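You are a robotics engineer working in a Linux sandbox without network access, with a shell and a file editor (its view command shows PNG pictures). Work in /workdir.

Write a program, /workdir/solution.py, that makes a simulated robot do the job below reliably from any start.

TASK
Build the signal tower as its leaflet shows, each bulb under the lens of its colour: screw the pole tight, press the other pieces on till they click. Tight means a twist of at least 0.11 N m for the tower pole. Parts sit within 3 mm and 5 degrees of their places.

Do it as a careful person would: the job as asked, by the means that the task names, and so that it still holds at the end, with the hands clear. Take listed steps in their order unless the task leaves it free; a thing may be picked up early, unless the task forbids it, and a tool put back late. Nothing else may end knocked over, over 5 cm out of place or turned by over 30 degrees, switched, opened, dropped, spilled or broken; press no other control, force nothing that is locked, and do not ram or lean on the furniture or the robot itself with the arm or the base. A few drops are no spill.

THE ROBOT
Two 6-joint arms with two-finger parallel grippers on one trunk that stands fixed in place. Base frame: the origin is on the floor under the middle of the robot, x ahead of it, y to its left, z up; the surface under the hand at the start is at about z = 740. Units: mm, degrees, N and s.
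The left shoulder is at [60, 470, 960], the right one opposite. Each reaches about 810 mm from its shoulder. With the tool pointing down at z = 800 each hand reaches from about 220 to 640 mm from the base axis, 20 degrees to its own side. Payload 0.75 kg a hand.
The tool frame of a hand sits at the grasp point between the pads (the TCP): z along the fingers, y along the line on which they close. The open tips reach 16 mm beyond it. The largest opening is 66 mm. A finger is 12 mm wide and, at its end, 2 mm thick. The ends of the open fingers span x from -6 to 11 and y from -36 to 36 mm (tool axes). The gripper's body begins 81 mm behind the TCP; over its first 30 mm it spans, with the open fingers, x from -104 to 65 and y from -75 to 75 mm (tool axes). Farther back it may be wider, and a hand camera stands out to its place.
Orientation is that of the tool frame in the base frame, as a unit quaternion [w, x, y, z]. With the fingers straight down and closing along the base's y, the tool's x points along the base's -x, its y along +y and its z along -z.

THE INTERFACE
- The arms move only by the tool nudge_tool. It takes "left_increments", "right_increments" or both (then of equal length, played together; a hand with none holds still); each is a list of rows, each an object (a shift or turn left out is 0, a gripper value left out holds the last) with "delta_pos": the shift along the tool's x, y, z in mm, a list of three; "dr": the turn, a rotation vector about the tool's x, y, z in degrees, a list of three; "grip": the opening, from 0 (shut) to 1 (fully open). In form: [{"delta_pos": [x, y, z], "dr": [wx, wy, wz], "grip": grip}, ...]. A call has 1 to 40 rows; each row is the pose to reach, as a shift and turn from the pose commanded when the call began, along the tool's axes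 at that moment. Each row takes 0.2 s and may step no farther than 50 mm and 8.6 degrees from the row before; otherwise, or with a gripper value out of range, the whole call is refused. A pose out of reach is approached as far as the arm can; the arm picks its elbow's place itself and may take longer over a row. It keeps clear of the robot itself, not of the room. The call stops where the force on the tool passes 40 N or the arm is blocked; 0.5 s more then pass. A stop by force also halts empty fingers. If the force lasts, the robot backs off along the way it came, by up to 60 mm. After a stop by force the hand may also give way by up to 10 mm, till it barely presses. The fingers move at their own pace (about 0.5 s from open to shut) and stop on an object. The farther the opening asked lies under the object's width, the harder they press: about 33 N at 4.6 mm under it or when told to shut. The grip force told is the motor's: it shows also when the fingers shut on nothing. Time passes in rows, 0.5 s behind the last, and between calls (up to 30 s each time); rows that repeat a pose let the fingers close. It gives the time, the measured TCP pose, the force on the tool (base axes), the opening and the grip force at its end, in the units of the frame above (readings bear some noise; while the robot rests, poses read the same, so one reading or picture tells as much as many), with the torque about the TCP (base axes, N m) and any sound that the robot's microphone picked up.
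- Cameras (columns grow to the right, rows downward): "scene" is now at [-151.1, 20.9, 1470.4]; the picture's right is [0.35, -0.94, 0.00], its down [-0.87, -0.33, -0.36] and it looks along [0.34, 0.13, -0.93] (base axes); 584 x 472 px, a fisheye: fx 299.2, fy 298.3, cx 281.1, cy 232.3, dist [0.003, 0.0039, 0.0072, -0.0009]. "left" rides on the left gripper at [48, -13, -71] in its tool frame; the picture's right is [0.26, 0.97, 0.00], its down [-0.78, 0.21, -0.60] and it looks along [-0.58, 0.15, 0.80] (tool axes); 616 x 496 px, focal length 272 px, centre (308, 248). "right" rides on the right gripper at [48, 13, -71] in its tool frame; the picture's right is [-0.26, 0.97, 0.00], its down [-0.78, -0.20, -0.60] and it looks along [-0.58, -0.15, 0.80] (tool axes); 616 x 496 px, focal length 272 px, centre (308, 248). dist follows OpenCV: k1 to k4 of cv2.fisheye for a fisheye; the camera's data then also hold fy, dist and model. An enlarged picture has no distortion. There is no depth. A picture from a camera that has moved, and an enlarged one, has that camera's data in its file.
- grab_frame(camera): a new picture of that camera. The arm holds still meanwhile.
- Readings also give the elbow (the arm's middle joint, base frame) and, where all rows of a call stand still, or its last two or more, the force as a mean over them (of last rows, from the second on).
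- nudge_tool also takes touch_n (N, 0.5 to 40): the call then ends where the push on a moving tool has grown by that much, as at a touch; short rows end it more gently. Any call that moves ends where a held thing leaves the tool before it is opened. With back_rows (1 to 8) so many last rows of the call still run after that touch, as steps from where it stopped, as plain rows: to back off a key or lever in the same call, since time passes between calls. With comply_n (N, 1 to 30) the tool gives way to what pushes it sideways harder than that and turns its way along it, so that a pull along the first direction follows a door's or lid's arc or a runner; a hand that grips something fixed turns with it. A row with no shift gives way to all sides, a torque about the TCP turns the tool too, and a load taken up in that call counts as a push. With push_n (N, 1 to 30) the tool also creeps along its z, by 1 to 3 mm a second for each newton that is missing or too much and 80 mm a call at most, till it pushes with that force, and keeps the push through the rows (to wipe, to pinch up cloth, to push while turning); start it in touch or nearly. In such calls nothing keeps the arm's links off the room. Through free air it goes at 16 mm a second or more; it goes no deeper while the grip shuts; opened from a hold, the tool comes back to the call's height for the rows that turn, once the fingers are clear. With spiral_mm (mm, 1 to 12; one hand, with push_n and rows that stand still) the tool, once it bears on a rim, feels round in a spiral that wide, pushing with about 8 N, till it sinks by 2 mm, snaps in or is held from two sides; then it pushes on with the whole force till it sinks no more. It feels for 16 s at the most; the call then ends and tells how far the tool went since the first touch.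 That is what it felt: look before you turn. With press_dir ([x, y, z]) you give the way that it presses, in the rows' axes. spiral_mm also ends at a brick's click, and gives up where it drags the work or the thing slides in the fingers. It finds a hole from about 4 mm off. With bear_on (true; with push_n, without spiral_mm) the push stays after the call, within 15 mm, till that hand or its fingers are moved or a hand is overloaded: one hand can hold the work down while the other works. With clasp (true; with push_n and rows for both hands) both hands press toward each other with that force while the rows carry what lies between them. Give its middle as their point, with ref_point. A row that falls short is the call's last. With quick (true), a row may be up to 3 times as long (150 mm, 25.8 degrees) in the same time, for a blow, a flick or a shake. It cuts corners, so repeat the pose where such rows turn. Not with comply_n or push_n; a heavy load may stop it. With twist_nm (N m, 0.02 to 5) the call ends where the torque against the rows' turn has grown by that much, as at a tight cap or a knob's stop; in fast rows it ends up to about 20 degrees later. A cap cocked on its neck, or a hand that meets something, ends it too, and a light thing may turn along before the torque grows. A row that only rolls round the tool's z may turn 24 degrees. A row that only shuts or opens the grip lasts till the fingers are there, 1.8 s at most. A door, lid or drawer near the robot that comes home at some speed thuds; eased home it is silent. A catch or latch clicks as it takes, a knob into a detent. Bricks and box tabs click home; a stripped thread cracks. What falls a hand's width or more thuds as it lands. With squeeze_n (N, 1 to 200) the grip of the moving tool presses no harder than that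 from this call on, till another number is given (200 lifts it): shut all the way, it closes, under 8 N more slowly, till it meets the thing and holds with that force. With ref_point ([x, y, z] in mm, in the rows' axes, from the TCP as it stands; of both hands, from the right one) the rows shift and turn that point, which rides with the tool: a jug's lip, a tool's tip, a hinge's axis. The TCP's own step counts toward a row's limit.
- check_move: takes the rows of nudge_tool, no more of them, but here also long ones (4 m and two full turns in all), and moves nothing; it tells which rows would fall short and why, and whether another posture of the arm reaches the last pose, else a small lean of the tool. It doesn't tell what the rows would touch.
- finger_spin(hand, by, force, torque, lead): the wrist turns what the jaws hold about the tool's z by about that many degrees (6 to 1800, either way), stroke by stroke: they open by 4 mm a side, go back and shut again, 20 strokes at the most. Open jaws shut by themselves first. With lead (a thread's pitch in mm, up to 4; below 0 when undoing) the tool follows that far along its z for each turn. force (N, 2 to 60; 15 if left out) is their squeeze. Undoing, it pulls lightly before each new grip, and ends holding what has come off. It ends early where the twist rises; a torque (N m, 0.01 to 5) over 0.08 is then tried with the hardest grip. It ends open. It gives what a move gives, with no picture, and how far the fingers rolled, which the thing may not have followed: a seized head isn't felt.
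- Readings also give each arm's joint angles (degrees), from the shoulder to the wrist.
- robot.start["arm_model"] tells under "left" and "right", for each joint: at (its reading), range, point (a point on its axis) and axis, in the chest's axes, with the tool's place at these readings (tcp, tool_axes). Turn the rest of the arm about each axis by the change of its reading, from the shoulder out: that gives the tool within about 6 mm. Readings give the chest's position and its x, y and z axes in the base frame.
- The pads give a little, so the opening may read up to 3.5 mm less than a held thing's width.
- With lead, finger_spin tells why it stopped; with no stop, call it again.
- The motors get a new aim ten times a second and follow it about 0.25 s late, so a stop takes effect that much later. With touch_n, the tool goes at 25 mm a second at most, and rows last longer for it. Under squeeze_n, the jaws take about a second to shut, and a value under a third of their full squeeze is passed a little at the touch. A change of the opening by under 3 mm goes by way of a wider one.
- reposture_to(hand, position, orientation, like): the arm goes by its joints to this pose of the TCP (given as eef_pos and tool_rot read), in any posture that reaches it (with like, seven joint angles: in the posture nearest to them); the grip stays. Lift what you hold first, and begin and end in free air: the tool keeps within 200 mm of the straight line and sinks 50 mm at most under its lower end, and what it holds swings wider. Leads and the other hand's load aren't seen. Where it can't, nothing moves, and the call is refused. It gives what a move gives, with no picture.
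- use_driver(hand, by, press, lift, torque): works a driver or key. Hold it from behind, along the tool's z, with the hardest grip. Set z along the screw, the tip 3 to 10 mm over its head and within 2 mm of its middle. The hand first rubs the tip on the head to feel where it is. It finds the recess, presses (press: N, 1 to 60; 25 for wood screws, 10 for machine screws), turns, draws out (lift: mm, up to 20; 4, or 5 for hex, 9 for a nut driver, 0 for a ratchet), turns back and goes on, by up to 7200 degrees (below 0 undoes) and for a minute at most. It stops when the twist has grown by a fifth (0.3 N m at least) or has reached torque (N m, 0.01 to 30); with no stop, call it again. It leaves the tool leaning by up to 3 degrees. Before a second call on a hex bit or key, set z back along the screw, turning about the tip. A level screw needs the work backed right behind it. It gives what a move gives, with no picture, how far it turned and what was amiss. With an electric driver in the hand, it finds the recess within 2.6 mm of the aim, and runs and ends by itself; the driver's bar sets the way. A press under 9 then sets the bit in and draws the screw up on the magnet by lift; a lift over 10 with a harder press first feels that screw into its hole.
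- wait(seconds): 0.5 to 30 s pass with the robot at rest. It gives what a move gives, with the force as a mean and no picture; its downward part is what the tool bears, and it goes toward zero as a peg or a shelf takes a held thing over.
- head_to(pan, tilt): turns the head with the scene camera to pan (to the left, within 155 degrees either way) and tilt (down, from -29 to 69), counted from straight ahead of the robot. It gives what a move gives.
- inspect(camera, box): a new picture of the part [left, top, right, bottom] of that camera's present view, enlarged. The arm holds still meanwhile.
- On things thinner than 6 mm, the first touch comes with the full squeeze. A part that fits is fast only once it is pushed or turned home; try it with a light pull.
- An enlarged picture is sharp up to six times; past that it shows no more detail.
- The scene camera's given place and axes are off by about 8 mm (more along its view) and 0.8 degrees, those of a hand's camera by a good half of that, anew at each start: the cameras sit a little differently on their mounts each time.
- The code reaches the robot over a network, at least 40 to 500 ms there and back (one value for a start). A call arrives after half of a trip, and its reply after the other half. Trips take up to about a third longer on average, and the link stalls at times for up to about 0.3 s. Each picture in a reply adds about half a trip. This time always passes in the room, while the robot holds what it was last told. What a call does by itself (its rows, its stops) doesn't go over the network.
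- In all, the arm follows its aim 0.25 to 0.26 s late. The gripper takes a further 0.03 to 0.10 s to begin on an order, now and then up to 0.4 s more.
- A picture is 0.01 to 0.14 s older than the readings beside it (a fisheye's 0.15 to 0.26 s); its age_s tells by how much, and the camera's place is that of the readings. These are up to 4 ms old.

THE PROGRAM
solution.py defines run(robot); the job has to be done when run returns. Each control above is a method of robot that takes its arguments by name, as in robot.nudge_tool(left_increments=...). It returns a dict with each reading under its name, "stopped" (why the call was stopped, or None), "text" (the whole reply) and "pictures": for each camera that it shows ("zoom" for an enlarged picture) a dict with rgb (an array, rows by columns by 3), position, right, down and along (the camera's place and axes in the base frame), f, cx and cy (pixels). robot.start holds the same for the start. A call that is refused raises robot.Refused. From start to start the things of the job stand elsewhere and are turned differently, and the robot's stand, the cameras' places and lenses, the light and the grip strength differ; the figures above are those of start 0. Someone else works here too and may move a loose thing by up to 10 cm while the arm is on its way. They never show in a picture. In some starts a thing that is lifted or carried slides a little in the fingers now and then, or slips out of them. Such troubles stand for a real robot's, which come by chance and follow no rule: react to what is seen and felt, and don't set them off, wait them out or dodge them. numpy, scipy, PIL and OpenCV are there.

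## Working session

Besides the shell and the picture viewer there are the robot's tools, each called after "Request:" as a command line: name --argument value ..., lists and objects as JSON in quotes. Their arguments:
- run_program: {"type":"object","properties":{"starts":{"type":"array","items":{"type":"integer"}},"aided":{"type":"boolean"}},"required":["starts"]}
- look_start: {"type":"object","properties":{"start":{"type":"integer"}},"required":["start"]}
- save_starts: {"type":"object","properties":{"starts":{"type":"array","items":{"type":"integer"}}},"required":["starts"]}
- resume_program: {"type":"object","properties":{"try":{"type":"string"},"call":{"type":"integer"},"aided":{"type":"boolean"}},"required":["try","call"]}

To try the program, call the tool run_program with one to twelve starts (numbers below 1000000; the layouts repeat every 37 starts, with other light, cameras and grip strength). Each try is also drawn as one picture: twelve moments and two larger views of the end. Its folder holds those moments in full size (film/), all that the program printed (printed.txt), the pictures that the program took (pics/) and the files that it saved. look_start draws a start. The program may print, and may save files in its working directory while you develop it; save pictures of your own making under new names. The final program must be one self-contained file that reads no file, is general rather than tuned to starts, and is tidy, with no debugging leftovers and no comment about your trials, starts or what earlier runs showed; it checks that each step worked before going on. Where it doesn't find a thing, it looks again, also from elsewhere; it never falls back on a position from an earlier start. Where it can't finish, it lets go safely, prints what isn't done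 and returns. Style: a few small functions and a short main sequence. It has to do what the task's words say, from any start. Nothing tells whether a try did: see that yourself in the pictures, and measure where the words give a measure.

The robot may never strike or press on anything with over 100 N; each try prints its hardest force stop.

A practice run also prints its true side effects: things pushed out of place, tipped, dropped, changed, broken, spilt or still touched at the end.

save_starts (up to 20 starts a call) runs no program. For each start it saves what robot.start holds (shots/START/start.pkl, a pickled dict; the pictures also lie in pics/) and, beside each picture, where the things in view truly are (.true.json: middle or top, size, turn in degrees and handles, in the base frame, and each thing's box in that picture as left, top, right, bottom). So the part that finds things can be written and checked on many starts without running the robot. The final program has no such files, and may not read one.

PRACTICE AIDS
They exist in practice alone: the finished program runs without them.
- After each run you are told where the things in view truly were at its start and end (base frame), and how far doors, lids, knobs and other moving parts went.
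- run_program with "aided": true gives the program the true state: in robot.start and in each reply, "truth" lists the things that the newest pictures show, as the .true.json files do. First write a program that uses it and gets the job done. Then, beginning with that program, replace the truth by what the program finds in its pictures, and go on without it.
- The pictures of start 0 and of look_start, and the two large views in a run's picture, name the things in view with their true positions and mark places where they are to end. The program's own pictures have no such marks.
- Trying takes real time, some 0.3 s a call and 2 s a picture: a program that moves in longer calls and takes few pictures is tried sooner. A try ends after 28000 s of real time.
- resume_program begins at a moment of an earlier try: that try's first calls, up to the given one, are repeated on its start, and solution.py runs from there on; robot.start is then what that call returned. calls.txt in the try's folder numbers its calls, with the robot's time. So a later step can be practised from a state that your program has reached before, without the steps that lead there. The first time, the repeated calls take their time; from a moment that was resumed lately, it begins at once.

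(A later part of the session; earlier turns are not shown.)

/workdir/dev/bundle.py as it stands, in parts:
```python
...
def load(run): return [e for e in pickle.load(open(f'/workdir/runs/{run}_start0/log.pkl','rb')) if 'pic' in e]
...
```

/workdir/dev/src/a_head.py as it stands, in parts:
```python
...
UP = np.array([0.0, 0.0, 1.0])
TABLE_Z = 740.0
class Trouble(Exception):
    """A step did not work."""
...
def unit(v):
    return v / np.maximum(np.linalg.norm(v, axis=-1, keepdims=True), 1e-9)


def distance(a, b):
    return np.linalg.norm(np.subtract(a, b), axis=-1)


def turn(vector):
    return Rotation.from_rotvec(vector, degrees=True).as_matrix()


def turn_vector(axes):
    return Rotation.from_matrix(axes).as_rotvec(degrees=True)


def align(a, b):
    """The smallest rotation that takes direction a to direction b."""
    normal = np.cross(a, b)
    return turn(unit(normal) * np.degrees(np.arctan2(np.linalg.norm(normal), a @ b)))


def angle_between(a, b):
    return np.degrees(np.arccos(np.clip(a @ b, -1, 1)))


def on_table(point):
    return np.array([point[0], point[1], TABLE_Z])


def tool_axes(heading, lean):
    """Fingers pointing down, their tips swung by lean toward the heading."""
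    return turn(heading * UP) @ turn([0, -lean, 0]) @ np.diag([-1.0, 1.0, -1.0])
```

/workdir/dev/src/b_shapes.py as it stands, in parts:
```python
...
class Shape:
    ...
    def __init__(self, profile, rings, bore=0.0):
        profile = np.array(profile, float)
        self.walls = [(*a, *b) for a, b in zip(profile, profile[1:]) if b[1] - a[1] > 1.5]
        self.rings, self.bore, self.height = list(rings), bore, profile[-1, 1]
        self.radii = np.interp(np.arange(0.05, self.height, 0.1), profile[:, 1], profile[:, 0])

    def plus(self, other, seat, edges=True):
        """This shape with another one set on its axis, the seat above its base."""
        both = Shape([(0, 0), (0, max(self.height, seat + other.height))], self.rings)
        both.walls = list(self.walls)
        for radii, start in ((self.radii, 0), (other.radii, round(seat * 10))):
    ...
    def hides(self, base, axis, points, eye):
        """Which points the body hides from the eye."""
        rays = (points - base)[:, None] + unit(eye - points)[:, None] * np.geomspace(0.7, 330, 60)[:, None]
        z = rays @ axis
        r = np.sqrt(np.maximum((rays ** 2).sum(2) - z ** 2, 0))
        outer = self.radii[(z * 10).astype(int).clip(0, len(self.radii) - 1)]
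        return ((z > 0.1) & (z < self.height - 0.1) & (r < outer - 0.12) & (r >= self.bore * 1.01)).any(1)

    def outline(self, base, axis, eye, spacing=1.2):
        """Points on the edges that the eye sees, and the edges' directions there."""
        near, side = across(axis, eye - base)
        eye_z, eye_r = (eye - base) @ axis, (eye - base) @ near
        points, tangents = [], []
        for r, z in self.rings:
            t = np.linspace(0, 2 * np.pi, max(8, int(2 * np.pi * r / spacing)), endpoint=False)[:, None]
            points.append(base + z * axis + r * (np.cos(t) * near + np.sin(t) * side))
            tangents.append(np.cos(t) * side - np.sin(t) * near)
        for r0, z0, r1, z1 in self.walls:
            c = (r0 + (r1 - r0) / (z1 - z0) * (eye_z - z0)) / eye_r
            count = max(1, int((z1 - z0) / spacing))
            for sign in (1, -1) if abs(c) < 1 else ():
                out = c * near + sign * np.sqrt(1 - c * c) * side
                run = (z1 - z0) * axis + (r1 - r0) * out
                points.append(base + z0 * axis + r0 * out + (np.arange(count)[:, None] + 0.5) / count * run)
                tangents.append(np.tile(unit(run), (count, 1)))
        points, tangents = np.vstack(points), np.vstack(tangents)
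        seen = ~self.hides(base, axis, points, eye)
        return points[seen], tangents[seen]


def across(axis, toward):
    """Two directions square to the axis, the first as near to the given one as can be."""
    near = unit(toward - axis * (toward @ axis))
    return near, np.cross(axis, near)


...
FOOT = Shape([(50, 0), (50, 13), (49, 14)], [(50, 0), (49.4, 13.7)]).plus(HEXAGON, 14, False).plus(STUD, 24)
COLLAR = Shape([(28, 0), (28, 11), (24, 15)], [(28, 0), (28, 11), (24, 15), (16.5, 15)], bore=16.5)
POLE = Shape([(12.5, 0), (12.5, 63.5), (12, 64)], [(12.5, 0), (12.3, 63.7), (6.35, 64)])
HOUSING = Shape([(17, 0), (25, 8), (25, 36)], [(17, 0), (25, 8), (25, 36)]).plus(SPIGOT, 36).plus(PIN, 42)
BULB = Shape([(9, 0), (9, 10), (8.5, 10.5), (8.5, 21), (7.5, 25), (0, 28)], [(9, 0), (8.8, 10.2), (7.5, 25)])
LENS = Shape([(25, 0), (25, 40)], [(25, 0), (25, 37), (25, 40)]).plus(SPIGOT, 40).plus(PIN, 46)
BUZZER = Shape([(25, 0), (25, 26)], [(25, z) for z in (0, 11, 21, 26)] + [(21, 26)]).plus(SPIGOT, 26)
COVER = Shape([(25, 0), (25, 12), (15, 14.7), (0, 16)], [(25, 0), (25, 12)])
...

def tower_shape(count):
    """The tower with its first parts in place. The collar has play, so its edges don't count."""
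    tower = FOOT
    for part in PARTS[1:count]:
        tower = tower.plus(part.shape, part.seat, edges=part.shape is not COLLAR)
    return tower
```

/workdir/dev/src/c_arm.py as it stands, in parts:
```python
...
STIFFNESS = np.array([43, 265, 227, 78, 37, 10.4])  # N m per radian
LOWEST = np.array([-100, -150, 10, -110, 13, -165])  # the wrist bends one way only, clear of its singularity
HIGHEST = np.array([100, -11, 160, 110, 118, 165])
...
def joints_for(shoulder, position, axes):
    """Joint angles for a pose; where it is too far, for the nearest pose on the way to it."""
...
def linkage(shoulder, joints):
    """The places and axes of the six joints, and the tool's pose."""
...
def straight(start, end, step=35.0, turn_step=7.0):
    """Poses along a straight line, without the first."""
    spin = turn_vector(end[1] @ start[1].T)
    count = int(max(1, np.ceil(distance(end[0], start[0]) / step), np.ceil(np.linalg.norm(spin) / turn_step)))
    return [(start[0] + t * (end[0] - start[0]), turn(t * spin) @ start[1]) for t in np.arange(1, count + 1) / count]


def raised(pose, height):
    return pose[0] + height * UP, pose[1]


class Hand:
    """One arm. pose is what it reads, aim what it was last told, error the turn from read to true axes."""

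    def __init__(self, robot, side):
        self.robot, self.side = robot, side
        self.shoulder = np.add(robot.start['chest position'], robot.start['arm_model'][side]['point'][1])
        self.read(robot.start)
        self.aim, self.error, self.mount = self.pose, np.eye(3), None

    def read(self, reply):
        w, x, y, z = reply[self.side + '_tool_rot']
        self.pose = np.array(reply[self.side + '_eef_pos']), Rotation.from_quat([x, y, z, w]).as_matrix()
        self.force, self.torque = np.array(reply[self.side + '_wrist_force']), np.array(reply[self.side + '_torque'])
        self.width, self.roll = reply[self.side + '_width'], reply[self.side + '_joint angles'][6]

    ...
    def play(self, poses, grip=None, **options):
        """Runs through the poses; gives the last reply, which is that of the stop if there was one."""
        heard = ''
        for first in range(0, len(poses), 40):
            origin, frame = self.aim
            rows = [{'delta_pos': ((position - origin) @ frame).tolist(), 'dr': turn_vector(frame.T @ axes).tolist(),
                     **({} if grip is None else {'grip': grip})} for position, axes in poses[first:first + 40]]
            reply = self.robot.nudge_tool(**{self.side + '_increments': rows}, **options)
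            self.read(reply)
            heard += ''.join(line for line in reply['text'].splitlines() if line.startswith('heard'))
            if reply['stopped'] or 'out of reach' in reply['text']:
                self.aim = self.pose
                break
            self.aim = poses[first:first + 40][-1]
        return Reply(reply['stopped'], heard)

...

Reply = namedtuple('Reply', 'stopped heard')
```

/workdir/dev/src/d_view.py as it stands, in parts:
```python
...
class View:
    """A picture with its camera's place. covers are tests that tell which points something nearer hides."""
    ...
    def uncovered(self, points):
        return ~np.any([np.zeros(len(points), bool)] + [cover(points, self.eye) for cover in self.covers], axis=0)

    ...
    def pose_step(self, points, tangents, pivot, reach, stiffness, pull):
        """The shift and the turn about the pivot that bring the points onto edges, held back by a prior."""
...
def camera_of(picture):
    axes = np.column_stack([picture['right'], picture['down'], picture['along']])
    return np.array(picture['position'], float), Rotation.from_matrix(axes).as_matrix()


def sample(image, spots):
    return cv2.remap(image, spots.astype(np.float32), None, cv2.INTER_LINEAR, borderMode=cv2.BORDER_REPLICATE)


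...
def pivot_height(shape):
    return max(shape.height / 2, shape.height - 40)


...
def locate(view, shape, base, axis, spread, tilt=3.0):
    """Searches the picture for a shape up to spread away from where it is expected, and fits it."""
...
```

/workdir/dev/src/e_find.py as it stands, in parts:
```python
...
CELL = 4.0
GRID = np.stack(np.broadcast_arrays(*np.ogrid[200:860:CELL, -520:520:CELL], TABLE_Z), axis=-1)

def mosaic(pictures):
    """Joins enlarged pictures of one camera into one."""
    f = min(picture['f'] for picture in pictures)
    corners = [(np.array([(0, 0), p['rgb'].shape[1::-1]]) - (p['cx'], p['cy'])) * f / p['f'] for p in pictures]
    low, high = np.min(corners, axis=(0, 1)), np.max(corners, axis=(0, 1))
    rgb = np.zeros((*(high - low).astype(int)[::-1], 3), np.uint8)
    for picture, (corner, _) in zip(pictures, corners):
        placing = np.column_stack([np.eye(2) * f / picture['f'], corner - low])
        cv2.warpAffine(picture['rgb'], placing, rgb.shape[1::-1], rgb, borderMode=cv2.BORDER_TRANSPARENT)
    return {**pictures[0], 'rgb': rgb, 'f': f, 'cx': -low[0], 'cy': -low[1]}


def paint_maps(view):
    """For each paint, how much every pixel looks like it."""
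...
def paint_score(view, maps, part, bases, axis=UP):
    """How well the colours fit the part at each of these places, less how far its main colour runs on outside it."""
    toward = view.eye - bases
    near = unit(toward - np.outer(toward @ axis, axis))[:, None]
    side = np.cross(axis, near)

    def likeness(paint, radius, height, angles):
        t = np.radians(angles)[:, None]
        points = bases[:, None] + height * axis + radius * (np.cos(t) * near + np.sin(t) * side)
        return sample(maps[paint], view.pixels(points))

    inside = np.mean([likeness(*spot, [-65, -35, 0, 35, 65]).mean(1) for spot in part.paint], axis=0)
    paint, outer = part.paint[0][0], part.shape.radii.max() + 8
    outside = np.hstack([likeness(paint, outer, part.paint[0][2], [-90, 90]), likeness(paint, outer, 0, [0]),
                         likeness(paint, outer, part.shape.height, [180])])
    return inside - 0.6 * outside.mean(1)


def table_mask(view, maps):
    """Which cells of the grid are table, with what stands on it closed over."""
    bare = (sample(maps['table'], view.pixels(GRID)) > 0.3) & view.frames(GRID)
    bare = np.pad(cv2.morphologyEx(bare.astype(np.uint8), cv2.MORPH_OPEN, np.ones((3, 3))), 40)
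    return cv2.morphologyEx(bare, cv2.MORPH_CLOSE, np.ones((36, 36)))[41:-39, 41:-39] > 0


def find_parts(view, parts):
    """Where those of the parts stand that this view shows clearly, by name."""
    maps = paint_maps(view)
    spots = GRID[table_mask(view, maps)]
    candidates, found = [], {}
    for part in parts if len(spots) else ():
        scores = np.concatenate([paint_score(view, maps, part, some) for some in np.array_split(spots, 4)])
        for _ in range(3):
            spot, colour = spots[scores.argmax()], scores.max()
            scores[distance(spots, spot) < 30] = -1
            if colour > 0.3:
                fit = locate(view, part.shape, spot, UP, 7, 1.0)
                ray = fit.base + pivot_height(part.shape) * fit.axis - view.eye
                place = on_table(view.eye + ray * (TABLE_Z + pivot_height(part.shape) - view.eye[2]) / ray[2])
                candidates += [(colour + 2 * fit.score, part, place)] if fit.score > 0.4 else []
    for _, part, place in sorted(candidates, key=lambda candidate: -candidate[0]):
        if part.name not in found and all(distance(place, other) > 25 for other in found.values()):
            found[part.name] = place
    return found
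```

View /workdir/pics/a.png

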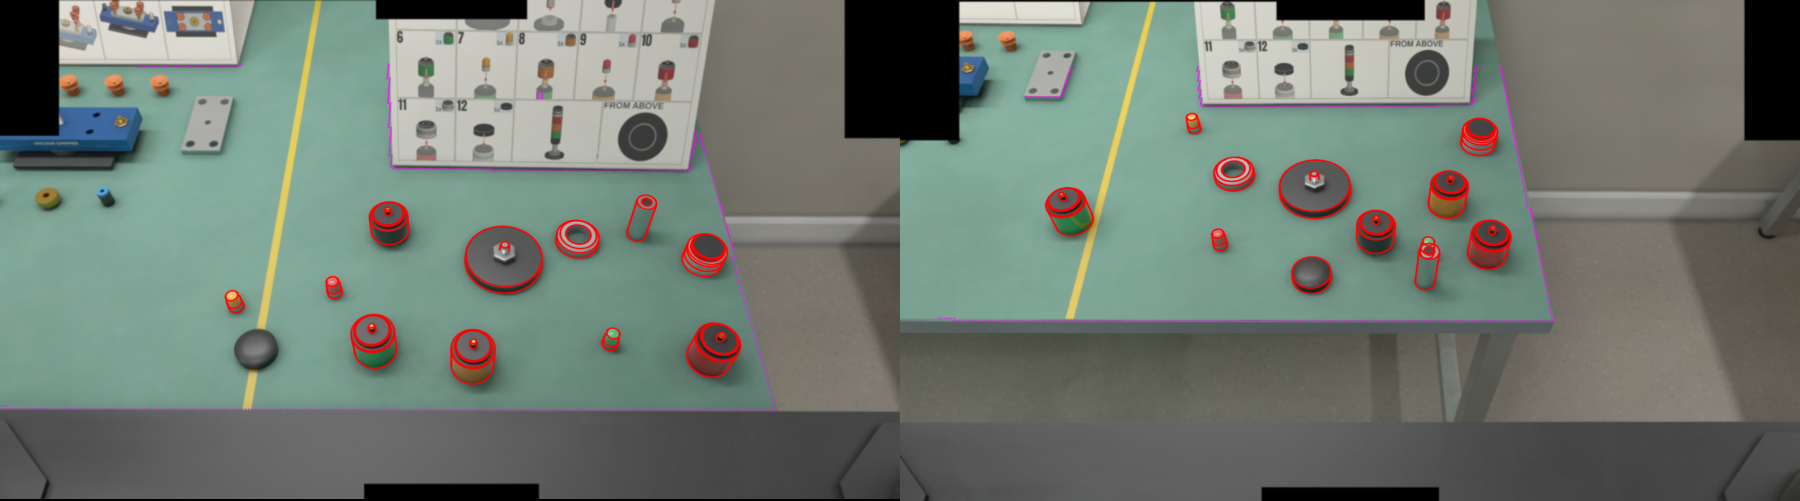

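```bash
cd /workdir/dev/src && python3 - <<'E'
s=open('b_shapes.py').read()
a=s.index('# seat:'); b=s.index('def tower_shape')
s=s[:a]+'''# seat: height of its base in the finished tower; entry: how far above the seat it first meets the part below;
# hold: height on it where the pads grip; width: across the pads; paint: its colours, each at a radius and height
Part = namedtuple('Part', 'name shape seat entry hold width paint')


def tier(colour, seat):
    return [Part(f'{colour} bulb', BULB, seat + 6, 9, 19, 17, [(colour, 8, 17), (colour, 4, 26)]),
            Part(f'{colour} lens', LENS, seat, 6, 27, 50, [(colour, 24, 15), (colour, 24, 30), ('matt', 14, 46)])]


PARTS = [Part('foot', FOOT, 0, 0, 30, 27, [('matt', 44, 14), ('matt', 34, 14)]),
         Part('collar', COLLAR, 14, 10, 15, 56, [('light', 20, 15), ('light', 25, 14)]),
         Part('pole', POLE, 24, 12, 48, 25, [('light', 9.5, 64), ('matt', 2, 63), ('mirror', 11, 35)]),
         Part('housing', HOUSING, 74, 14, 24, 50, [('gloss', 24, 12), ('gloss', 24, 30), ('matt', 14, 42)]),
         *tier('green', 110), *tier('amber', 150), *tier('red', 190),
         Part('buzzer', BUZZER, 230, 6, 19, 50, [('light', 24, 25), ('light', 24, 6), ('matt', 14, 32)]),
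         Part('cover', COVER, 256, 6, 14, 50, [('gloss', 24, 6), ('matt', 20, 13), ('matt', 6, 15)])]


'''+s[b:]
s=s.replace("self.radii = np.interp(np.arange(0.05, self.height, 0.1), profile[:, 1], profile[:, 0])\n","self.radii = np.interp(np.arange(0.05, self.height, 0.1), profile[:, 1], profile[:, 0])\n\n    @property\n    def radius(self):\n        return self.radii.max()\n")
s=s.replace('''    def outline(self''','''    def cover(self, base, axis=UP):
        return lambda points, eye: self.hides(base, axis, points, eye)

    def outline(self''')
open('b_shapes.py','w').write(s)
s=open('e_find.py').read()
s=s.replace("part.shape.radii.max()","part.shape.radius")
a=s.index('def find_parts')
s=s[:a]+'''def candidates_for(view, maps, part, spots):
    """Up to three places where both the colours and the outline of the part fit, each with its merit."""
    paint, radius, height = part.paint[0]
    marks = spots + radius * unit((view.eye - spots) * [1, 1, 0]) + height * UP
    likely = sample(maps[paint], view.pixels(marks)[:, None])[:, 0] > 0.15
    spots = spots[likely][view.uncovered(marks[likely])]
    scores = paint_score(view, maps, part, spots) if len(spots) else np.zeros(1)
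    for _ in range(3):
        if scores.max() < 0.3:
            return
        spot, colour, height = spots[scores.argmax()], scores.max(), pivot_height(part.shape)
        scores[distance(spots, spot) < 30] = 0
        fit = locate(view, part.shape, spot, UP, 8, 1.0)
        ray = fit.base + height * fit.axis - view.eye
        if fit.score > 0.4:
            yield colour + 2 * fit.score, part, on_table(view.eye + ray * (TABLE_Z + height - view.eye[2]) / ray[2])


def find_parts(view, maps, parts):
    """Where those of the parts stand that this view shows clearly, by name. The first part is sought first."""
    spots, found = GRID[table_mask(view, maps)], {}
    for group in (parts[:1], parts, parts) if len(spots) else ():
        candidates = [candidate for part in group if part.name not in found
                      for candidate in candidates_for(view, maps, part, spots)]
        for _, part, place in sorted(candidates, key=lambda candidate: -candidate[0]):
            if part.name not in found and all(distance(place, other) > 28 for other in found.values()):
                found[part.name] = place
                view.covers.append(part.shape.cover(place))
    return found


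def leaflet_posts(table):
    """Upright cylinders (x, y, radius, top) that stand for what rises behind the free table, as the leaflets do."""
    behind = np.maximum.accumulate(table, axis=0) & ~table
    depth = cv2.distanceTransform(behind.astype(np.uint8), cv2.DIST_L2, 5) * CELL
    posts = []
    for inset, radius, height in ((20, 20, 110), (60, 30, 270)):
        for contour in cv2.findContours(np.uint8(depth > inset), cv2.RETR_EXTERNAL, cv2.CHAIN_APPROX_NONE)[0]:
            posts += [(*GRID[row, column, :2], radius, TABLE_Z + height) for column, row in contour[::6, 0]]
    return posts


'''
open('e_find.py','w').write(s)
s=open('c_arm.py').read()
a=s.index('class Hand:')
s=s[:a]+'''def reachable(shoulder, pose):
    """The pose, or the nearest one that the arm can take."""
    return linkage(shoulder, joints_for(shoulder, *pose).clip(LOWEST, HIGHEST))[2]


def swing(shoulder, start, end):
    """Poses on the way that turns all joints evenly, which stays in reach and off the wrist's singularity."""
    first, last = joints_for(shoulder, *start), joints_for(shoulder, *end)
    count = 1 + int(np.abs(last - first).max() / 7)
    return [linkage(shoulder, joints)[2] for joints in np.linspace(first, last, count + 1)[1:]]


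def yielding(shoulder, pose, force):
    """The shift and turn of the command that make the soft joints press the tool down with this force, and only down."""
    places, axes, (tip, _) = linkage(shoulder, joints_for(shoulder, *pose))
    levers = np.cross(axes, tip - places)
    bends = levers @ (-force * UP) / 1000 / STIFFNESS
    return bends @ levers, np.degrees(bends @ axes)


'''
open('c_arm.py','w').write(s)
E
cat > f_hand.py <<'E'
# ---------------------------------------------------------------- one arm with its gripper and camera

OPEN_WIDTH = 66.0
PAD = np.array([2.0, 0.0, 4.0])  # the middle of the pads, in tool axes
TIP_NEAR, TIP_FAR = np.array([9.75, 0.35, 16.6]), np.array([-0.2, 0, 15.6])  # a finger's corners, y from its pad
BACK_NEAR, BACK_FAR = np.array([15.4, 16, -15]), np.array([-17, 4.65, -30])
FINGER = [np.array([TIP_NEAR, TIP_FAR, (9.75, 2, 16), (0, 2, 16), (20, 29, -41), (20, 5.8, -41), (-28, 7.7, -60),
                    (-28, 30, -60), (20, 7.7, -60)]),
          np.array([(x, y, z) for y in (6, 36) for x, z in ((20, -41), (29, -44), (32, -52), (30, -62), (0, -62))])]

Reply = namedtuple('Reply', 'stopped heard')


def both_fingers(points, width):
    return [(points + [0, width / 2, 0]) * [1, side, 1] for side in (1, -1)]


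def finger_cover(pose, width):
    hulls = [ConvexHull(pose[0] + corners @ pose[1].T).equations
             for piece in FINGER for corners in both_fingers(piece, width)]

    def cover(points, eye):
        hidden = np.zeros(len(points), bool)
        for planes in hulls:
            rate = (points - eye) @ planes[:, :3].T
            crossing = (0.6 - planes[:, :3] @ eye - planes[:, 3]) / np.where(np.abs(rate) < 1e-9, 1e-9, rate)
            hidden |= np.where(rate < 0, crossing, 0).max(1) < np.where(rate >= 0, crossing, 1).min(1).clip(max=1)
        return hidden
    return cover


def camera_by_fingers(picture, pose, width):
    """The hand camera's true place and axes in the tool frame, from the fingers' edges in its picture."""
    eye, axes = camera_of(picture)
    view = View(picture, ((eye - pose[0]) @ pose[1], pose[1].T @ axes))
    lines = [(a + np.linspace(0.12, 0.9, count)[:, None] * (b - a), unit(b - a))
             for a, b, count in ((TIP_NEAR, BACK_NEAR, 24), (TIP_NEAR, TIP_FAR, 8), (TIP_FAR, BACK_FAR, 30))]
    points = np.vstack(both_fingers(np.vstack([line for line, _ in lines]), width))
    tangents = np.vstack(both_fingers(np.vstack([np.tile(way, (len(line), 1)) for line, way in lines]), 0))
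    shifts = np.mgrid[-12:12.1:1.5, -12:12.1:1.5, -12:12.1:1.5].reshape(3, -1).T
    grey, normals = cv2.GaussianBlur(view.rgb.mean(2), (0, 0), 3), view.normals(points, tangents)
    one, other = (sample(grey, view.pixels(points - shifts[:, None]) + gap * normals) for gap in (4, -4))
    view.eye = view.eye + shifts[np.minimum(np.abs(one - other), 60).mean(1).argmax()]
    turned = np.zeros(3)
    for reach in (6, 4, 3, 2, 1.5, 1, 1):
        move, spin, _ = view.pose_step(points, tangents, view.eye, reach, np.repeat([1e-3, 1], 3), np.r_[0, 0, 0, -turned])
        view.eye, view.axes, turned = view.eye - move, turn(-spin) @ view.axes, turned + spin
    return view.eye, view.axes


class Hand:
    """read: the pose that the motors give; aim: the one last commanded; error: the turn from read to true axes."""

    def __init__(self, robot, side):
        self.robot, self.side, self.lens = robot, side, robot.start['pictures'][side]
        self.shoulder = np.add(robot.start['chest position'], robot.start['arm_model'][side]['point'][1])
        self.take(robot.start)
        self.aim, self.error = self.read, np.eye(3)
        self.mount = camera_by_fingers(self.lens, self.read, self.width)
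        self.load = self.grasped = None  # the part in the fingers; its base and axis in the tool frame

    def take(self, reply):
        w, x, y, z = reply[self.side + '_tool_rot']
        self.read = np.array(reply[self.side + '_eef_pos']), Rotation.from_quat([x, y, z, w]).as_matrix()
        self.torque, self.width = np.array(reply[self.side + '_torque']), reply[self.side + '_width']

    @property
    def pose(self):
        return self.read[0], self.error @ self.read[1]

    @property
    def held(self):
        """Base and axis of the part in the fingers."""
        position, axes = self.pose
        return position + axes @ self.grasped[0], axes @ self.grasped[1]

    def note_held(self, base, axis):
        position, axes = self.pose
        self.grasped = (base - position) @ axes, axis @ axes

    def heading(self, point):
        return np.degrees(np.arctan2(*(point - self.shoulder)[1::-1]))

    def radial(self, point):
        return distance(point[..., :2], self.shoulder[:2])

    def play(self, poses, grip=None, may_stop=False, **options):
        """Commands the poses one after the other, with more between them where they lie too far apart."""
        turn_step = 24 if may_stop else 8.2
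        poses = [pose for a, b in zip([self.aim] + poses, poses) for pose in straight(a, b, 45, turn_step)]
        heard = []
        for first in range(0, len(poses), 40):
            (origin, frame), batch = self.aim, poses[first:first + 40]
            rows = [{'delta_pos': ((position - origin) @ frame).tolist(), 'dr': turn_vector(frame.T @ axes).tolist(),
                     **({} if grip is None else {'grip': grip})} for position, axes in batch]
            reply = self.robot.nudge_tool(**{self.side + '_increments': rows}, **options)
            self.take(reply)
            self.aim = self.read if reply['stopped'] or 'out of reach' in reply['text'] else batch[-1]
            heard += [sound for line in reply['text'].splitlines() if line.startswith('heard')
                      for sound in line.replace(',', ' ').split()[1:]]
            if reply['stopped'] and not may_stop:
                raise Trouble(f'the {self.side} arm was stopped: {reply["stopped"]}')
            if reply['stopped']:
                break
        return Reply(reply['stopped'], heard)

    def rise(self, height):
        path = straight(self.aim, raised(self.aim, height), 25)
        return self.play([reachable(self.shoulder, pose) for pose in path] if height > 70 else path)

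    def grip(self, opening, **options):
        return self.play([self.aim] * 3, grip=opening, **options)

    def settle(self, pose, tries=3, tolerance=0.8):
        """Shifts the command by what is missing, till the soft arm really stands at this true pose."""
        for _ in range(tries):
            position, axes = self.pose
            spin = self.error.T @ pose[1] @ axes.T @ self.error
            self.play(straight(self.aim, (self.aim[0] + pose[0] - position, spin @ self.aim[1]), 20, 4))
            if np.linalg.norm((pose[0] - self.read[0]) * [1, 1, 0.4]) < tolerance:
                return

    def pressing(self, pose, force):
        shift, spin = yielding(self.shoulder, self.read, force)
        return pose[0] + shift, turn(spin) @ pose[1]

    def press(self, pose, force):
        """Goes slowly to the command that is this force beyond the pose."""
        target = self.pressing(pose, force)
        return self.play(straight(self.aim, target, 4, 1) + [target])

    def let_go(self, neutral):
        """Takes the pressure off and opens. neutral is a command with the reading that it gave in free air."""
        (position, axes), reading = neutral
        eased = position + self.read[0] - reading + 4 * UP, axes
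        self.load = None
        return self.play(straight(self.aim, eased, 12, 2), may_stop=True).heard + self.grip(1).heard

    def look(self, *bodies):
        """An enlarged view of upright cylinders, each given as (base, radius, height)."""
        position, axes = self.pose
        camera = position + axes @ self.mount[0], axes @ self.mount[1]
        angles = np.arange(8) * np.pi / 4
        circle = np.column_stack([np.cos(angles), np.sin(angles), 0 * angles])
        points = np.vstack([base + radius * circle + z * UP for base, radius, height in bodies for z in (0, height)])
        local = (points - camera[0]) @ camera[1]
        pixels = [self.lens['cx'], self.lens['cy']] + self.lens['f'] * local[:, :2] / np.maximum(local[:, 2:], 10)
        size = np.array(self.lens['rgb'].shape[1::-1])
        low, high = pixels.min(0).clip(0, size - 60), pixels.max(0).clip(60, size)
        box = np.r_[np.minimum(low, high - 60), high].round().astype(int).tolist()
        picture = self.robot.inspect(camera=self.side, box=box)['pictures']['zoom']
        return View(picture, camera, [finger_cover(self.pose, self.width)])

    def level_by(self, fit):
        """Corrects the error by something that truly stands upright, and gives where its base is then."""
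        correction = align(fit.axis, UP)
        self.error = correction @ self.error
        return self.read[0] + correction @ (fit.base - self.read[0])


E
cat > g_plan.py <<'E'
# ---------------------------------------------------------------- keeping clear of things

FINGER_POINTS = [(x, side * (OPEN_WIDTH / 2 + y), z) for side in (1, -1)
                 for z, thick, far, near in ((15, 2, 0, 10), (3, 8, -5, 12), (-10, 13, -10, 14), (-24, 20, -15, 17),
                                             (-42, 32, -21, 26), (-60, 36, -28, 32))
                 for y in (0, thick) for x in (far, (far + near) / 2, near)]
BODY_POINTS = [(x, side * y, z) for side in (1, -1) for z in (-81, -115)
               for x, y in ((-104, 0), (-104, 28), (-70, 28), (-38, 50), (-38, 75), (0, 75), (38, 75), (38, 50), (0, 0))]
CAMERA_POINTS = [(65, y, z) for y in (-32, 0, 32) for z in (-62, -110)]
TOOL_POINTS = np.array(FINGER_POINTS + BODY_POINTS + CAMERA_POINTS, float)
APPROACH_Z = TABLE_Z + 100  # from this height down, a hand steers by its camera


def clearance(hand, poses, posts):
    """The least room between the arm with its load, in any of these poses, and the posts or the table."""
    balls = []
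    for position, axes in poses:
        places = linkage(hand.shoulder, joints_for(hand.shoulder, position, axes))[0]
        tool = np.column_stack([position + TOOL_POINTS @ axes.T, np.zeros(len(TOOL_POINTS))])
        arm = [np.r_[places[3] + t * (places[2] - places[3]), 38] for t in (0, 0.15, 0.3, 0.5, 0.75)]
        arm += [np.r_[position - back * axes[:, 2], 42] for back in (130, 165)]
        if hand.load:
            base, axis = position + axes @ hand.grasped[0], axes @ hand.grasped[1]
            rim = hand.load.shape.radius * np.array(across(axis, np.array([1.0, 0.3, 0.1])))
            arm += [np.r_[base + offset, 0] for offset in (0, *rim, *-rim)]
        balls += [tool, arm]
    over_table = min((np.array(group)[len(FINGER_POINTS):, 2] - TABLE_Z).min() for group in balls[::2])
    balls = np.vstack(balls)
    beside, above = distance(balls[:, None, :2], posts[:, :2]) - posts[:, 2], balls[:, 2:3] - posts[:, 3]
    gaps = np.where((beside > 0) & (above > 0), np.hypot(beside, above), np.maximum(beside, above))
    return min(over_table, (gaps - balls[:, 3:]).min())


def strain(hand, pose):
    """By how many millimetres and degrees the pose is beyond what the arm can take."""
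    position, axes = reachable(hand.shoulder, pose)
    return distance(position, pose[0]) + np.linalg.norm(turn_vector(axes.T @ pose[1]))


def travel(hand, pose, posts, **options):
    """Up, across and down to a true pose, no higher than it takes to pass everything with room to spare."""
    start, end, routes = hand.aim, (pose[0], hand.error.T @ pose[1]), []
    for height in np.arange(max(hand.read[0][2], end[0][2]), TABLE_Z + 400, 20):
        rise, fall = ([reachable(hand.shoulder, step) for step in straight(a, raised(a, max(0, height + 12 - a[0][2])))]
                      for a in (start, end))
        crossing = swing(hand.shoulder, rise[-1], fall[-1])
        room = min(clearance(hand, rise[-1:] + crossing, posts) - 40, clearance(hand, rise + fall, posts) - 8, 0)
        routes.append((room, rise + crossing + fall[-2::-1] + [reachable(hand.shoulder, end)]))
        if room == 0:
            break
    hand.play(max(routes, key=lambda route: route[0])[1], **options)


def grasp_pose(part, base, axes):
    """The tool's pose that grips an upright part, with the finger tips just clear of what it stands on."""
    pad = PAD * [part.shape is not POLE, 1, 1]
    tip_depth = max((axes @ (pad - tip))[2] for tip in (TIP_NEAR, TIP_FAR))
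    return base + max(part.hold, tip_depth + 2) * UP - axes @ pad, axes


def approach(pose):
    return raised(pose, max(50, APPROACH_Z - pose[0][2]))


def grasp_cost(hand, part, base, axes, posts):
    """What speaks against gripping or setting down like this: too little room, or too long a reach."""
    low = grasp_pose(part, base, axes)
    path = [low] + straight(low, approach(low), 30)
    overreach = strain(hand, low) + 0.3 * strain(hand, path[-1])
    if overreach > 12:
        return np.inf
    room = clearance(hand, path + [reachable(hand.shoulder, raised(low, height)) for height in (160, 240)], posts)
    return overreach + 0.2 * max(0, 25 - room) + 1.0 * max(0, 12 - room) + 5 * max(0, 4 - room)


def best_grasp(hand, part, base, lean, posts, limit=np.inf):
    """The cost and the axes of the best way to grip with this lean, turned as little as can be."""
    best = limit, None
    for offset in sorted(range(-150, 151, 15), key=abs):
        if 0.02 * abs(offset) < best[0]:
            axes = tool_axes(hand.heading(base) + offset, lean)
            best = min(best, (0.02 * abs(offset) + grasp_cost(hand, part, base, axes, posts), axes), key=lambda b: b[0])
    return best if best[1] is not None else (np.inf, None)


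Plan = namedtuple('Plan', 'cost hand lean axes')


def plan_grasp(hands, part, base, posts, lean_cost):
    """Chooses the hand, the lean and the heading for a pick. lean_cost(hand, lean) stands for what follows it."""
    best = Plan(np.inf, None, None, None)
    options = [(lean_cost(hand, lean), hand, lean) for hand in hands if hand.radial(base) < 790
               for lean in range(0, 50, 4)]
    for later, hand, lean in sorted(options, key=lambda option: option[0]):
        if later < best.cost:
            cost, axes = best_grasp(hand, part, base, lean, posts, best.cost - later)
            best = min(best, Plan(later + cost, hand, lean, axes), key=lambda plan: plan.cost)
    return best


def over_tower(hand, part, base, lean, gap):
    """The pose that holds the part this far above its seat."""
    return grasp_pose(part, base + (part.seat + gap) * UP, tool_axes(hand.heading(base), lean))


def safe_gap(part):
    """How far above its seat a part is well over all of the tower."""
    return tower_shape(PARTS.index(part)).height - part.seat + 22


def mounting_cost(hand, part, base, lean):
    """What speaks against this lean at the tower. Some lean lets the camera see past the part; the pole takes none."""
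    overreach = strain(hand, over_tower(hand, part, base, lean, 0)) \
        + 0.4 * strain(hand, over_tower(hand, part, base, lean, safe_gap(part)))
    if overreach > 12 or (part.shape is POLE and lean):
        return np.inf
    return overreach + (0 if part.shape is POLE else 0.15 * abs(lean - (8 if part.shape is COLLAR else 16)))


E
cat > h_bench.py <<'E'
# ---------------------------------------------------------------- what is where

class Bench:
    """The hands, the places of the tower and the loose parts, and how many parts the tower has."""

    def __init__(self, robot):
        self.robot, self.hands = robot, [Hand(robot, side) for side in ('left', 'right')]
        self.places, self.built, self.leaflets = {}, 1, []
        self.offset, self.room = np.zeros(3), None  # from the head camera's places to the arms'; map of free table

    @property
    def tower(self):
        return PARTS[0]._replace(shape=tower_shape(self.built))

    @property
    def loose(self):
        return PARTS[self.built:]

    def posts(self, *without):
        """All that stands on the table as upright cylinders (x, y, radius, top)."""
        posts = [(*self.places[part.name][:2], part.shape.radius, TABLE_Z + part.shape.height)
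                 for part in self.loose if part.name in self.places and part.name not in without]
        if 'foot' in self.places and 'foot' not in without:
            posts += [(*self.places['foot'][:2], radius, TABLE_Z + height)
                      for radius, height in ((FOOT.radius, 14), (28, self.tower.shape.height))]
        return np.array(posts + [np.add(post, [*self.offset[:2], 0, 0]) for post in self.leaflets] + [(0, 0, 0, 0)])

    def room_at(self, points):
        """How far these points are from the table's edges and the leaflet."""
        return sample(self.room, ((points - self.offset - GRID[0, 0]) / CELL)[None, :, 1::-1])[0]

    def park(self, *hands):
        for hand in hands or self.hands:
            spot = np.array([300, 1.06 * hand.shoulder[1], TABLE_Z + 330])
            if distance(hand.aim[0], spot) > 15:
                travel(hand, (spot, tool_axes(0, 10)), self.posts(), grip=1)

    def only(self, hand):
        self.park(*[other for other in self.hands if other is not hand])

    def survey(self):
        """Finds the tower and the loose parts with the head camera, and with the hands' what that one misses."""
        self.park()
        wide = self.robot.head_to(pan=0, tilt=55)['pictures'].get('scene') or self.robot.start['pictures']['scene']
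        boxes = [np.tile([wide['cx'], wide['cy']], 2) + wide['f'] * np.array([x - 0.25, -0.34, x + 0.25, 0.16])
                 for x in (-0.4, 0, 0.4)]
        view = View(mosaic([self.robot.inspect(camera='scene', box=box.round().astype(int).tolist())['pictures']['zoom']
                            for box in boxes]))
        maps, wanted = paint_maps(view), [self.tower] + self.loose
        if self.room is None:
            table = table_mask(view, maps)
            self.room = cv2.distanceTransform(table.astype(np.uint8), cv2.DIST_L2, 5) * np.float32(CELL)
            self.leaflets = leaflet_posts(table)
        found = {name: place + self.offset for name, place in find_parts(view, maps, wanted).items()}
        self.places.update(found)
        missing = [part for part in wanted if part.name not in found]
        for spot in self.hiding_places(view.eye, missing):
            if missing:
                missing = self.look_from_hand(spot, missing)
        self.park()
        for part in missing:
            self.places.pop(part.name, None)

    def hiding_places(self, eye, missing):
        """Where to look for parts that the head camera does not show: their last places, then all over the table."""
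        last = [self.places[part.name] for part in missing if part.name in self.places]
        return last + [np.array([x, y, TABLE_Z]) for x in (400, 600) for y in (-200, 0, 200)]

    def look_from_hand(self, spot, missing):
        """Looks at the table round the spot with a hand's camera, and gives the parts that are still missing."""
        hand = min(self.hands, key=lambda one: one.radial(spot))
        self.only(hand)
        position = spot - 150 * unit((spot - hand.shoulder) * [1, 1, 0]) + 300 * UP
        travel(hand, (position, tool_axes(hand.heading(spot), 24)), self.posts(), grip=1)
        view = hand.look((spot, 150, 50))
        seen = find_parts(view, paint_maps(view), [self.tower] + self.loose)
        names = [part.name for part in missing]
        drifts = [self.places[name] - place for name, place in seen.items() if name in self.places and name not in names]
        drifts = [drift for drift in drifts if np.linalg.norm(drift) < 50] or [np.zeros(3)]
        self.places.update({name: seen[name] + np.median(drifts, axis=0) for name in names if name in seen})
        return [part for part in missing if part.name not in seen]

    def place_of(self, part):
        if part.name not in self.places:
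            raise Trouble(f'the {part.name} is nowhere to be seen')
        return self.places[part.name]


E
cat > i_skills.py <<'E'
# ---------------------------------------------------------------- picking up and setting down

GOOD_FIT = 0.33


def spot_upright(hand, part, base, spread):
    """Finds an upright part near base with the hand's camera, levels the hand by it and gives its place."""
    view = hand.look((base - 0.5 * spread * UP, part.shape.radius + spread + 6, part.shape.height + spread))
    fit = locate(view, part.shape, base, UP, spread, 3.0 if spread > 15 else 1.5)
    if fit.score < GOOD_FIT or angle_between(fit.axis, UP) > 9:
        raise Trouble(f'the {part.name} is not where it was')
    return hand.level_by(fit)


def close_on(bench, hand, part, axes):
    """Steers the hand round the part and shuts it; gives the command and the reading from before the grip."""
    base = bench.place_of(part)
    bench.only(hand)
    travel(hand, approach(grasp_pose(part, base, axes)), bench.posts(), grip=1)
    for spread, gap in ((35, part.shape.height - part.hold + 22), (10, 12), (6, 0)):
        base = spot_upright(hand, part, base, spread)
        hand.settle(raised(grasp_pose(part, base, axes), gap), tries=1 if spread > 10 else 3)
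    neutral = hand.aim, hand.read[0]
    hand.note_held(base, UP)
    hand.grip(0, squeeze_n=200)
    if abs(hand.width + 1 - part.width) > 4:
        raise Trouble(f'the fingers missed the {part.name}')
    hand.load = part
    return neutral


def check_load(hand, view):
    """Sees anew how the part sits in the fingers."""
    fit = locate(view, hand.load.shape, *hand.held, 9)
    if fit.score < GOOD_FIT or hand.width < hand.load.width - 6:
        raise Trouble(f'the {hand.load.name} is not in the fingers as it should be')
    hand.note_held(fit.base, fit.axis)


def pick(bench, hand, part, axes):
    close_on(bench, hand, part, axes)
    del bench.places[part.name]
    hand.rise(65)
    check_load(hand, hand.look((hand.held[0] - 8 * UP, part.shape.radius + 14, part.shape.height + 16)))


def carrying(hand, base, axes):
    """The pose, near to these axes, that holds the load upright with its base there."""
    axes = align(axes @ hand.grasped[1], UP) @ axes
    return base - axes @ hand.grasped[0], axes


def set_down(bench, hand, spot, axes):
    part = hand.load
    travel(hand, carrying(hand, spot + 45 * UP, axes), bench.posts())
    hand.settle(carrying(hand, spot + 18 * UP, axes), tries=2, tolerance=2)
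    neutral = hand.aim, hand.read[0]
    target = hand.aim
    for _ in range(7):
        before, target = hand.read[0][2], raised(target, -7)
        hand.press(target, 0)
        if before - hand.read[0][2] < 2.5 and hand.held[0][2] < TABLE_Z + 12:
            break
    hand.let_go(neutral)
    bench.places[part.name] = spot
    hand.rise(70)


def free_spots(bench, part, keep_off):
    """Places on the table, nearest first, with room for the part and the fingers and not on the foot's way."""
    spots = GRID[::5, ::5].reshape(-1, 3) + bench.offset
    posts = bench.posts(part.name)
    room = (distance(spots[:, None, :2], posts[:, :2]) - posts[:, 2]).min(1) - part.shape.radius
    good = (room > 32) & (bench.room_at(spots) > 60) & (np.abs(spots[:, 1]) < 380) & (spots[:, 0] < 600)
    return spots[good & (way_distance(spots, *keep_off) > 115) & (distance(spots, keep_off[1]) > 160)]


def way_distance(points, start, end):
    along = np.clip((points - start) @ (end - start) / max(distance(start, end) ** 2, 1), 0, 1)
    return distance(points, start + np.multiply.outer(along, end - start))


def mounting_plan(bench, part, place, site):
    posts = bench.posts(part.name, 'foot')
    posts = np.vstack([posts, (*site[:2], 50, TABLE_Z + 14), (*site[:2], 28, TABLE_Z + part.seat + safe_gap(part) - 22)])
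    return plan_grasp(bench.hands, part, place, posts, lambda hand, lean: mounting_cost(hand, part, site, lean))


def move_aside(bench, part, site):
    """Moves a part to a free place that is off the foot's way to the site, and from which it is easy to mount."""
    place, posts, best = bench.place_of(part), bench.posts(part.name), (np.inf, None, None)
    spots = free_spots(bench, part, (bench.place_of(PARTS[0]), site))
    builders = [hand for hand in bench.hands if min(mounting_cost(hand, part, site, lean) for lean in (0, 16, 32)) < 5]
    reach = np.min([np.abs(hand.radial(spots) - 450) for hand in builders or bench.hands], axis=0)
    order = np.argsort(distance(spots, place) + 3 * np.maximum(reach - 100, 0))
    for spot in spots[order[:60:4]]:
        if best[0] < 6:
            break
        plan = plan_grasp(bench.hands, part, place, posts,
                          lambda hand, lean: 0.05 * abs(lean - 8) + best_grasp(hand, part, spot, lean, posts, 8)[0])
        if plan.cost < best[0]:
            best = min(best, (plan.cost + mounting_plan(bench, part, spot, site).cost, plan, spot), key=lambda b: b[0])
    _, plan, spot = best
    if plan is None:
        raise Trouble(f'there is no way to move the {part.name} aside')
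    pick(bench, plan.hand, part, plan.axes)
    set_down(bench, plan.hand, spot, best_grasp(plan.hand._replace_load(), part, spot, plan.lean, posts)[1])


E
```

```text
(no output)
```

```bash
cd /workdir && python3 - <<'E'
import pickle,glob,re,collections
C=collections.Counter()
for f in sorted(glob.glob('runs/*/log.pkl')):
    for e in pickle.load(open(f,'rb')):
        if e.get('tag')=='move':
            extra=[l for l in e['text'].split('\n') if not l.startswith(('t:','left_','right_','chest','head pan','left joints','right joints','stops so far'))]
            if extra or e['stopped']: C[(re.sub(r'[-\d.]+','#',str(e['stopped']))[:150],re.sub(r'[-\d.]+','#',' | '.join(extra))[:420],tuple(e['kw']))]+=1
for k,v in C.items(): print(v,k)
E
tail -n 32 runs/015_start0/printed.txt | cut -c1-210 | grep -v "^turned c\|^turned p" | tail -14
```

```text
2 ('stopped in row # (right hand): it sank and bears again, or is held from two sides; the commanded pose is now the measured one', 'the right tool went since the first touch: [#, #, #] | stopped in row # (right hand): it sank and bears again, or is held from two sides; the commanded pose is now the measured one', ('push_n', 'spiral_mm'))
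1 ('stopped in row # (right hand): the held thing left the tool; the commanded pose is now the measured one', 'stopped in row # (right hand): the held thing left the tool; the commanded pose is now the measured one', ('twist_nm',))
2 ('stopped in row # (right hand): the force on the tool passed its limit at # N (the readings are from after the stop); the commanded pose is now the mea', 'stopped in row # (right hand): the force on the tool passed its limit at # N (the readings are from after the stop); the commanded pose is now the measured one', ())
4 ('stopped in row # (right hand): the torque grew by the amount asked; the commanded pose is now the measured one', 'stopped in row # (right hand): the torque grew by the amount asked; the commanded pose is now the measured one', ('twist_nm',))
1 ('None', 'right hand out of reach, approached as far as the arm can: row # (row #: the arm is stretched; short by # mm and # degrees)', ())
5 ('None', "right hand out of reach, approached as far as the arm can: row # (row #: the arm can't take that pose from this posture; short by # mm and # degrees)", ())
6 ('None', 'heard: snap', ())
1 ('None', 'left hand out of reach, approached as far as the arm can: row # (row #: the arm is stretched; short by # mm and # degrees)', ())
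1 ('None', 'heard: snap, pop', ())
1 ('None', 'heard: thud', ())
shut right t 168.1 p [393.9 -15.  825. ] err [ 2.1 -1.9 -6.3] [-0.8  0.3 -0.1] F [ -7.8 -10.1  -0.1] T [ 0.39 -0.21  0.  ] w 23.2 32.4 q [  52.3   54.3   47.7    4.1   80.1 -135. ] 
turned right t 173.8 p [387.3 -13.3 821.6] err [0. 0. 0.] [0. 0. 0.] F [1.4 4.2 0.8] T [ 0.33 -0.31  0.  ] w 22.2 33.3 q [52.8 54.1 48.7  4.6 79.7 85.9] ['stopped in row 17 (right hand): the torque grew by the 
 pole [392.0, -12.0, 764.0, 828.0] tilt 0 yaw 76.0| collar [391.0, -13.0, 754.0, 769.0] tilt 0 yaw -158.0| foot [392.0, -12.0, 740.0, 776.0] tilt 0 yaw -79.0|
shut right t 181.5 p [392.4 -17.4 822.4] err [ 0.6 -4.3 -8.9] [-0.9  0.6  0.6] F [-6.7 -8.3 -0.2] T [ 0.25 -0.14 -0.04] w 23.6 33.2 q [  52.3   54.    48.8    4.1   79.8 -135.8] 
turned right t 185.6 p [392.7 -18.  820.4] err [0. 0. 0.] [0. 0. 0.] F [3.2 5.2 1.9] T [-0.13  0.04 -0.17] w 23.4 33.2 q [  52.3   53.9   49.4    3.8   79.1 -127.3] ['stopped in row 6 (right hand): the torque g
 pole [392.0, -13.0, 764.0, 828.0] tilt 0 yaw 76.0| collar [391.0, -13.0, 754.0, 769.0] tilt 0 yaw -158.0| foot [392.0, -13.0, 740.0, 776.0] tilt 0 yaw -79.0|
turned right t 190.5 p [390.6 -16.9 819.4] err [0. 0. 0.] [0. 0. 0.] F [5.1 7.5 2.9] T [ 0.   -0.04 -0.18] w 23.5 32.8 q [  52.5   53.9   49.6    3.9   79.  -124.4] ['stopped in row 4 (right hand): the torque g
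 pole [390.0, -12.0, 764.0, 828.0] tilt 0 yaw 78.0| collar [389.0, -12.0, 754.0, 769.0] tilt 0 yaw -156.0| foot [390.0, -12.0, 740.0, 776.0] tilt 0 yaw -78.0|
turned right t 204.1 p [389.5 -16.6 812.6] err [ 5.8  8.5 22.8] [ 2.6 -2.   2. ] F [-1.4 -1.7  9.3] T [-0.09 -0.12  0.29] w 23.4 32.9 q [ 52.6  54.6  49.5   3.9  78.7 -66.8] 
 pole [389.0, -13.0, 764.0, 828.0] tilt 0 yaw 77.0| collar [389.0, -13.0, 754.0, 769.0] tilt 0 yaw -157.0| foot [389.0, -13.0, 740.0, 776.0] tilt 0 yaw -78.0|
turned right t 217.7 p [388.2 -19.5 808. ] err [ 4.3  5.5 17.9] [ 1.9 -1.4  2. ] F [11.3 12.5 12.5] T [-0.26  0.2   0.33] w 23.5 32.8 q [52.5 54.8 50.2  4.  78.6 -9.1] 
 pole [387.0, -15.0, 764.0, 828.0] tilt 0 yaw 79.0| collar [386.0, -15.0, 754.0, 769.0] tilt 0 yaw -155.0| foot [387.0, -15.0, 740.0, 776.0] tilt 0 yaw -76.0|
turned right t 229.7 p [386.6 -21.4 804.6] err [ 2.9  3.7 14. ] [ 1.4 -0.6  2. ] F [ 3.4  3.6 10.6] T [-0.01  0.17  0.3 ] w 23.6 32.6 q [52.5 55.2 50.   4.2 79.1 48.6] 
 pole [384.0, -16.0, 764.0, 828.0] tilt 0 yaw 78.0| collar [383.0, -16.0, 754.0, 769.0] tilt 0 yaw -156.0| foot [384.0, -16.0, 740.0, 776.0] tilt 0 yaw -78.0|
```

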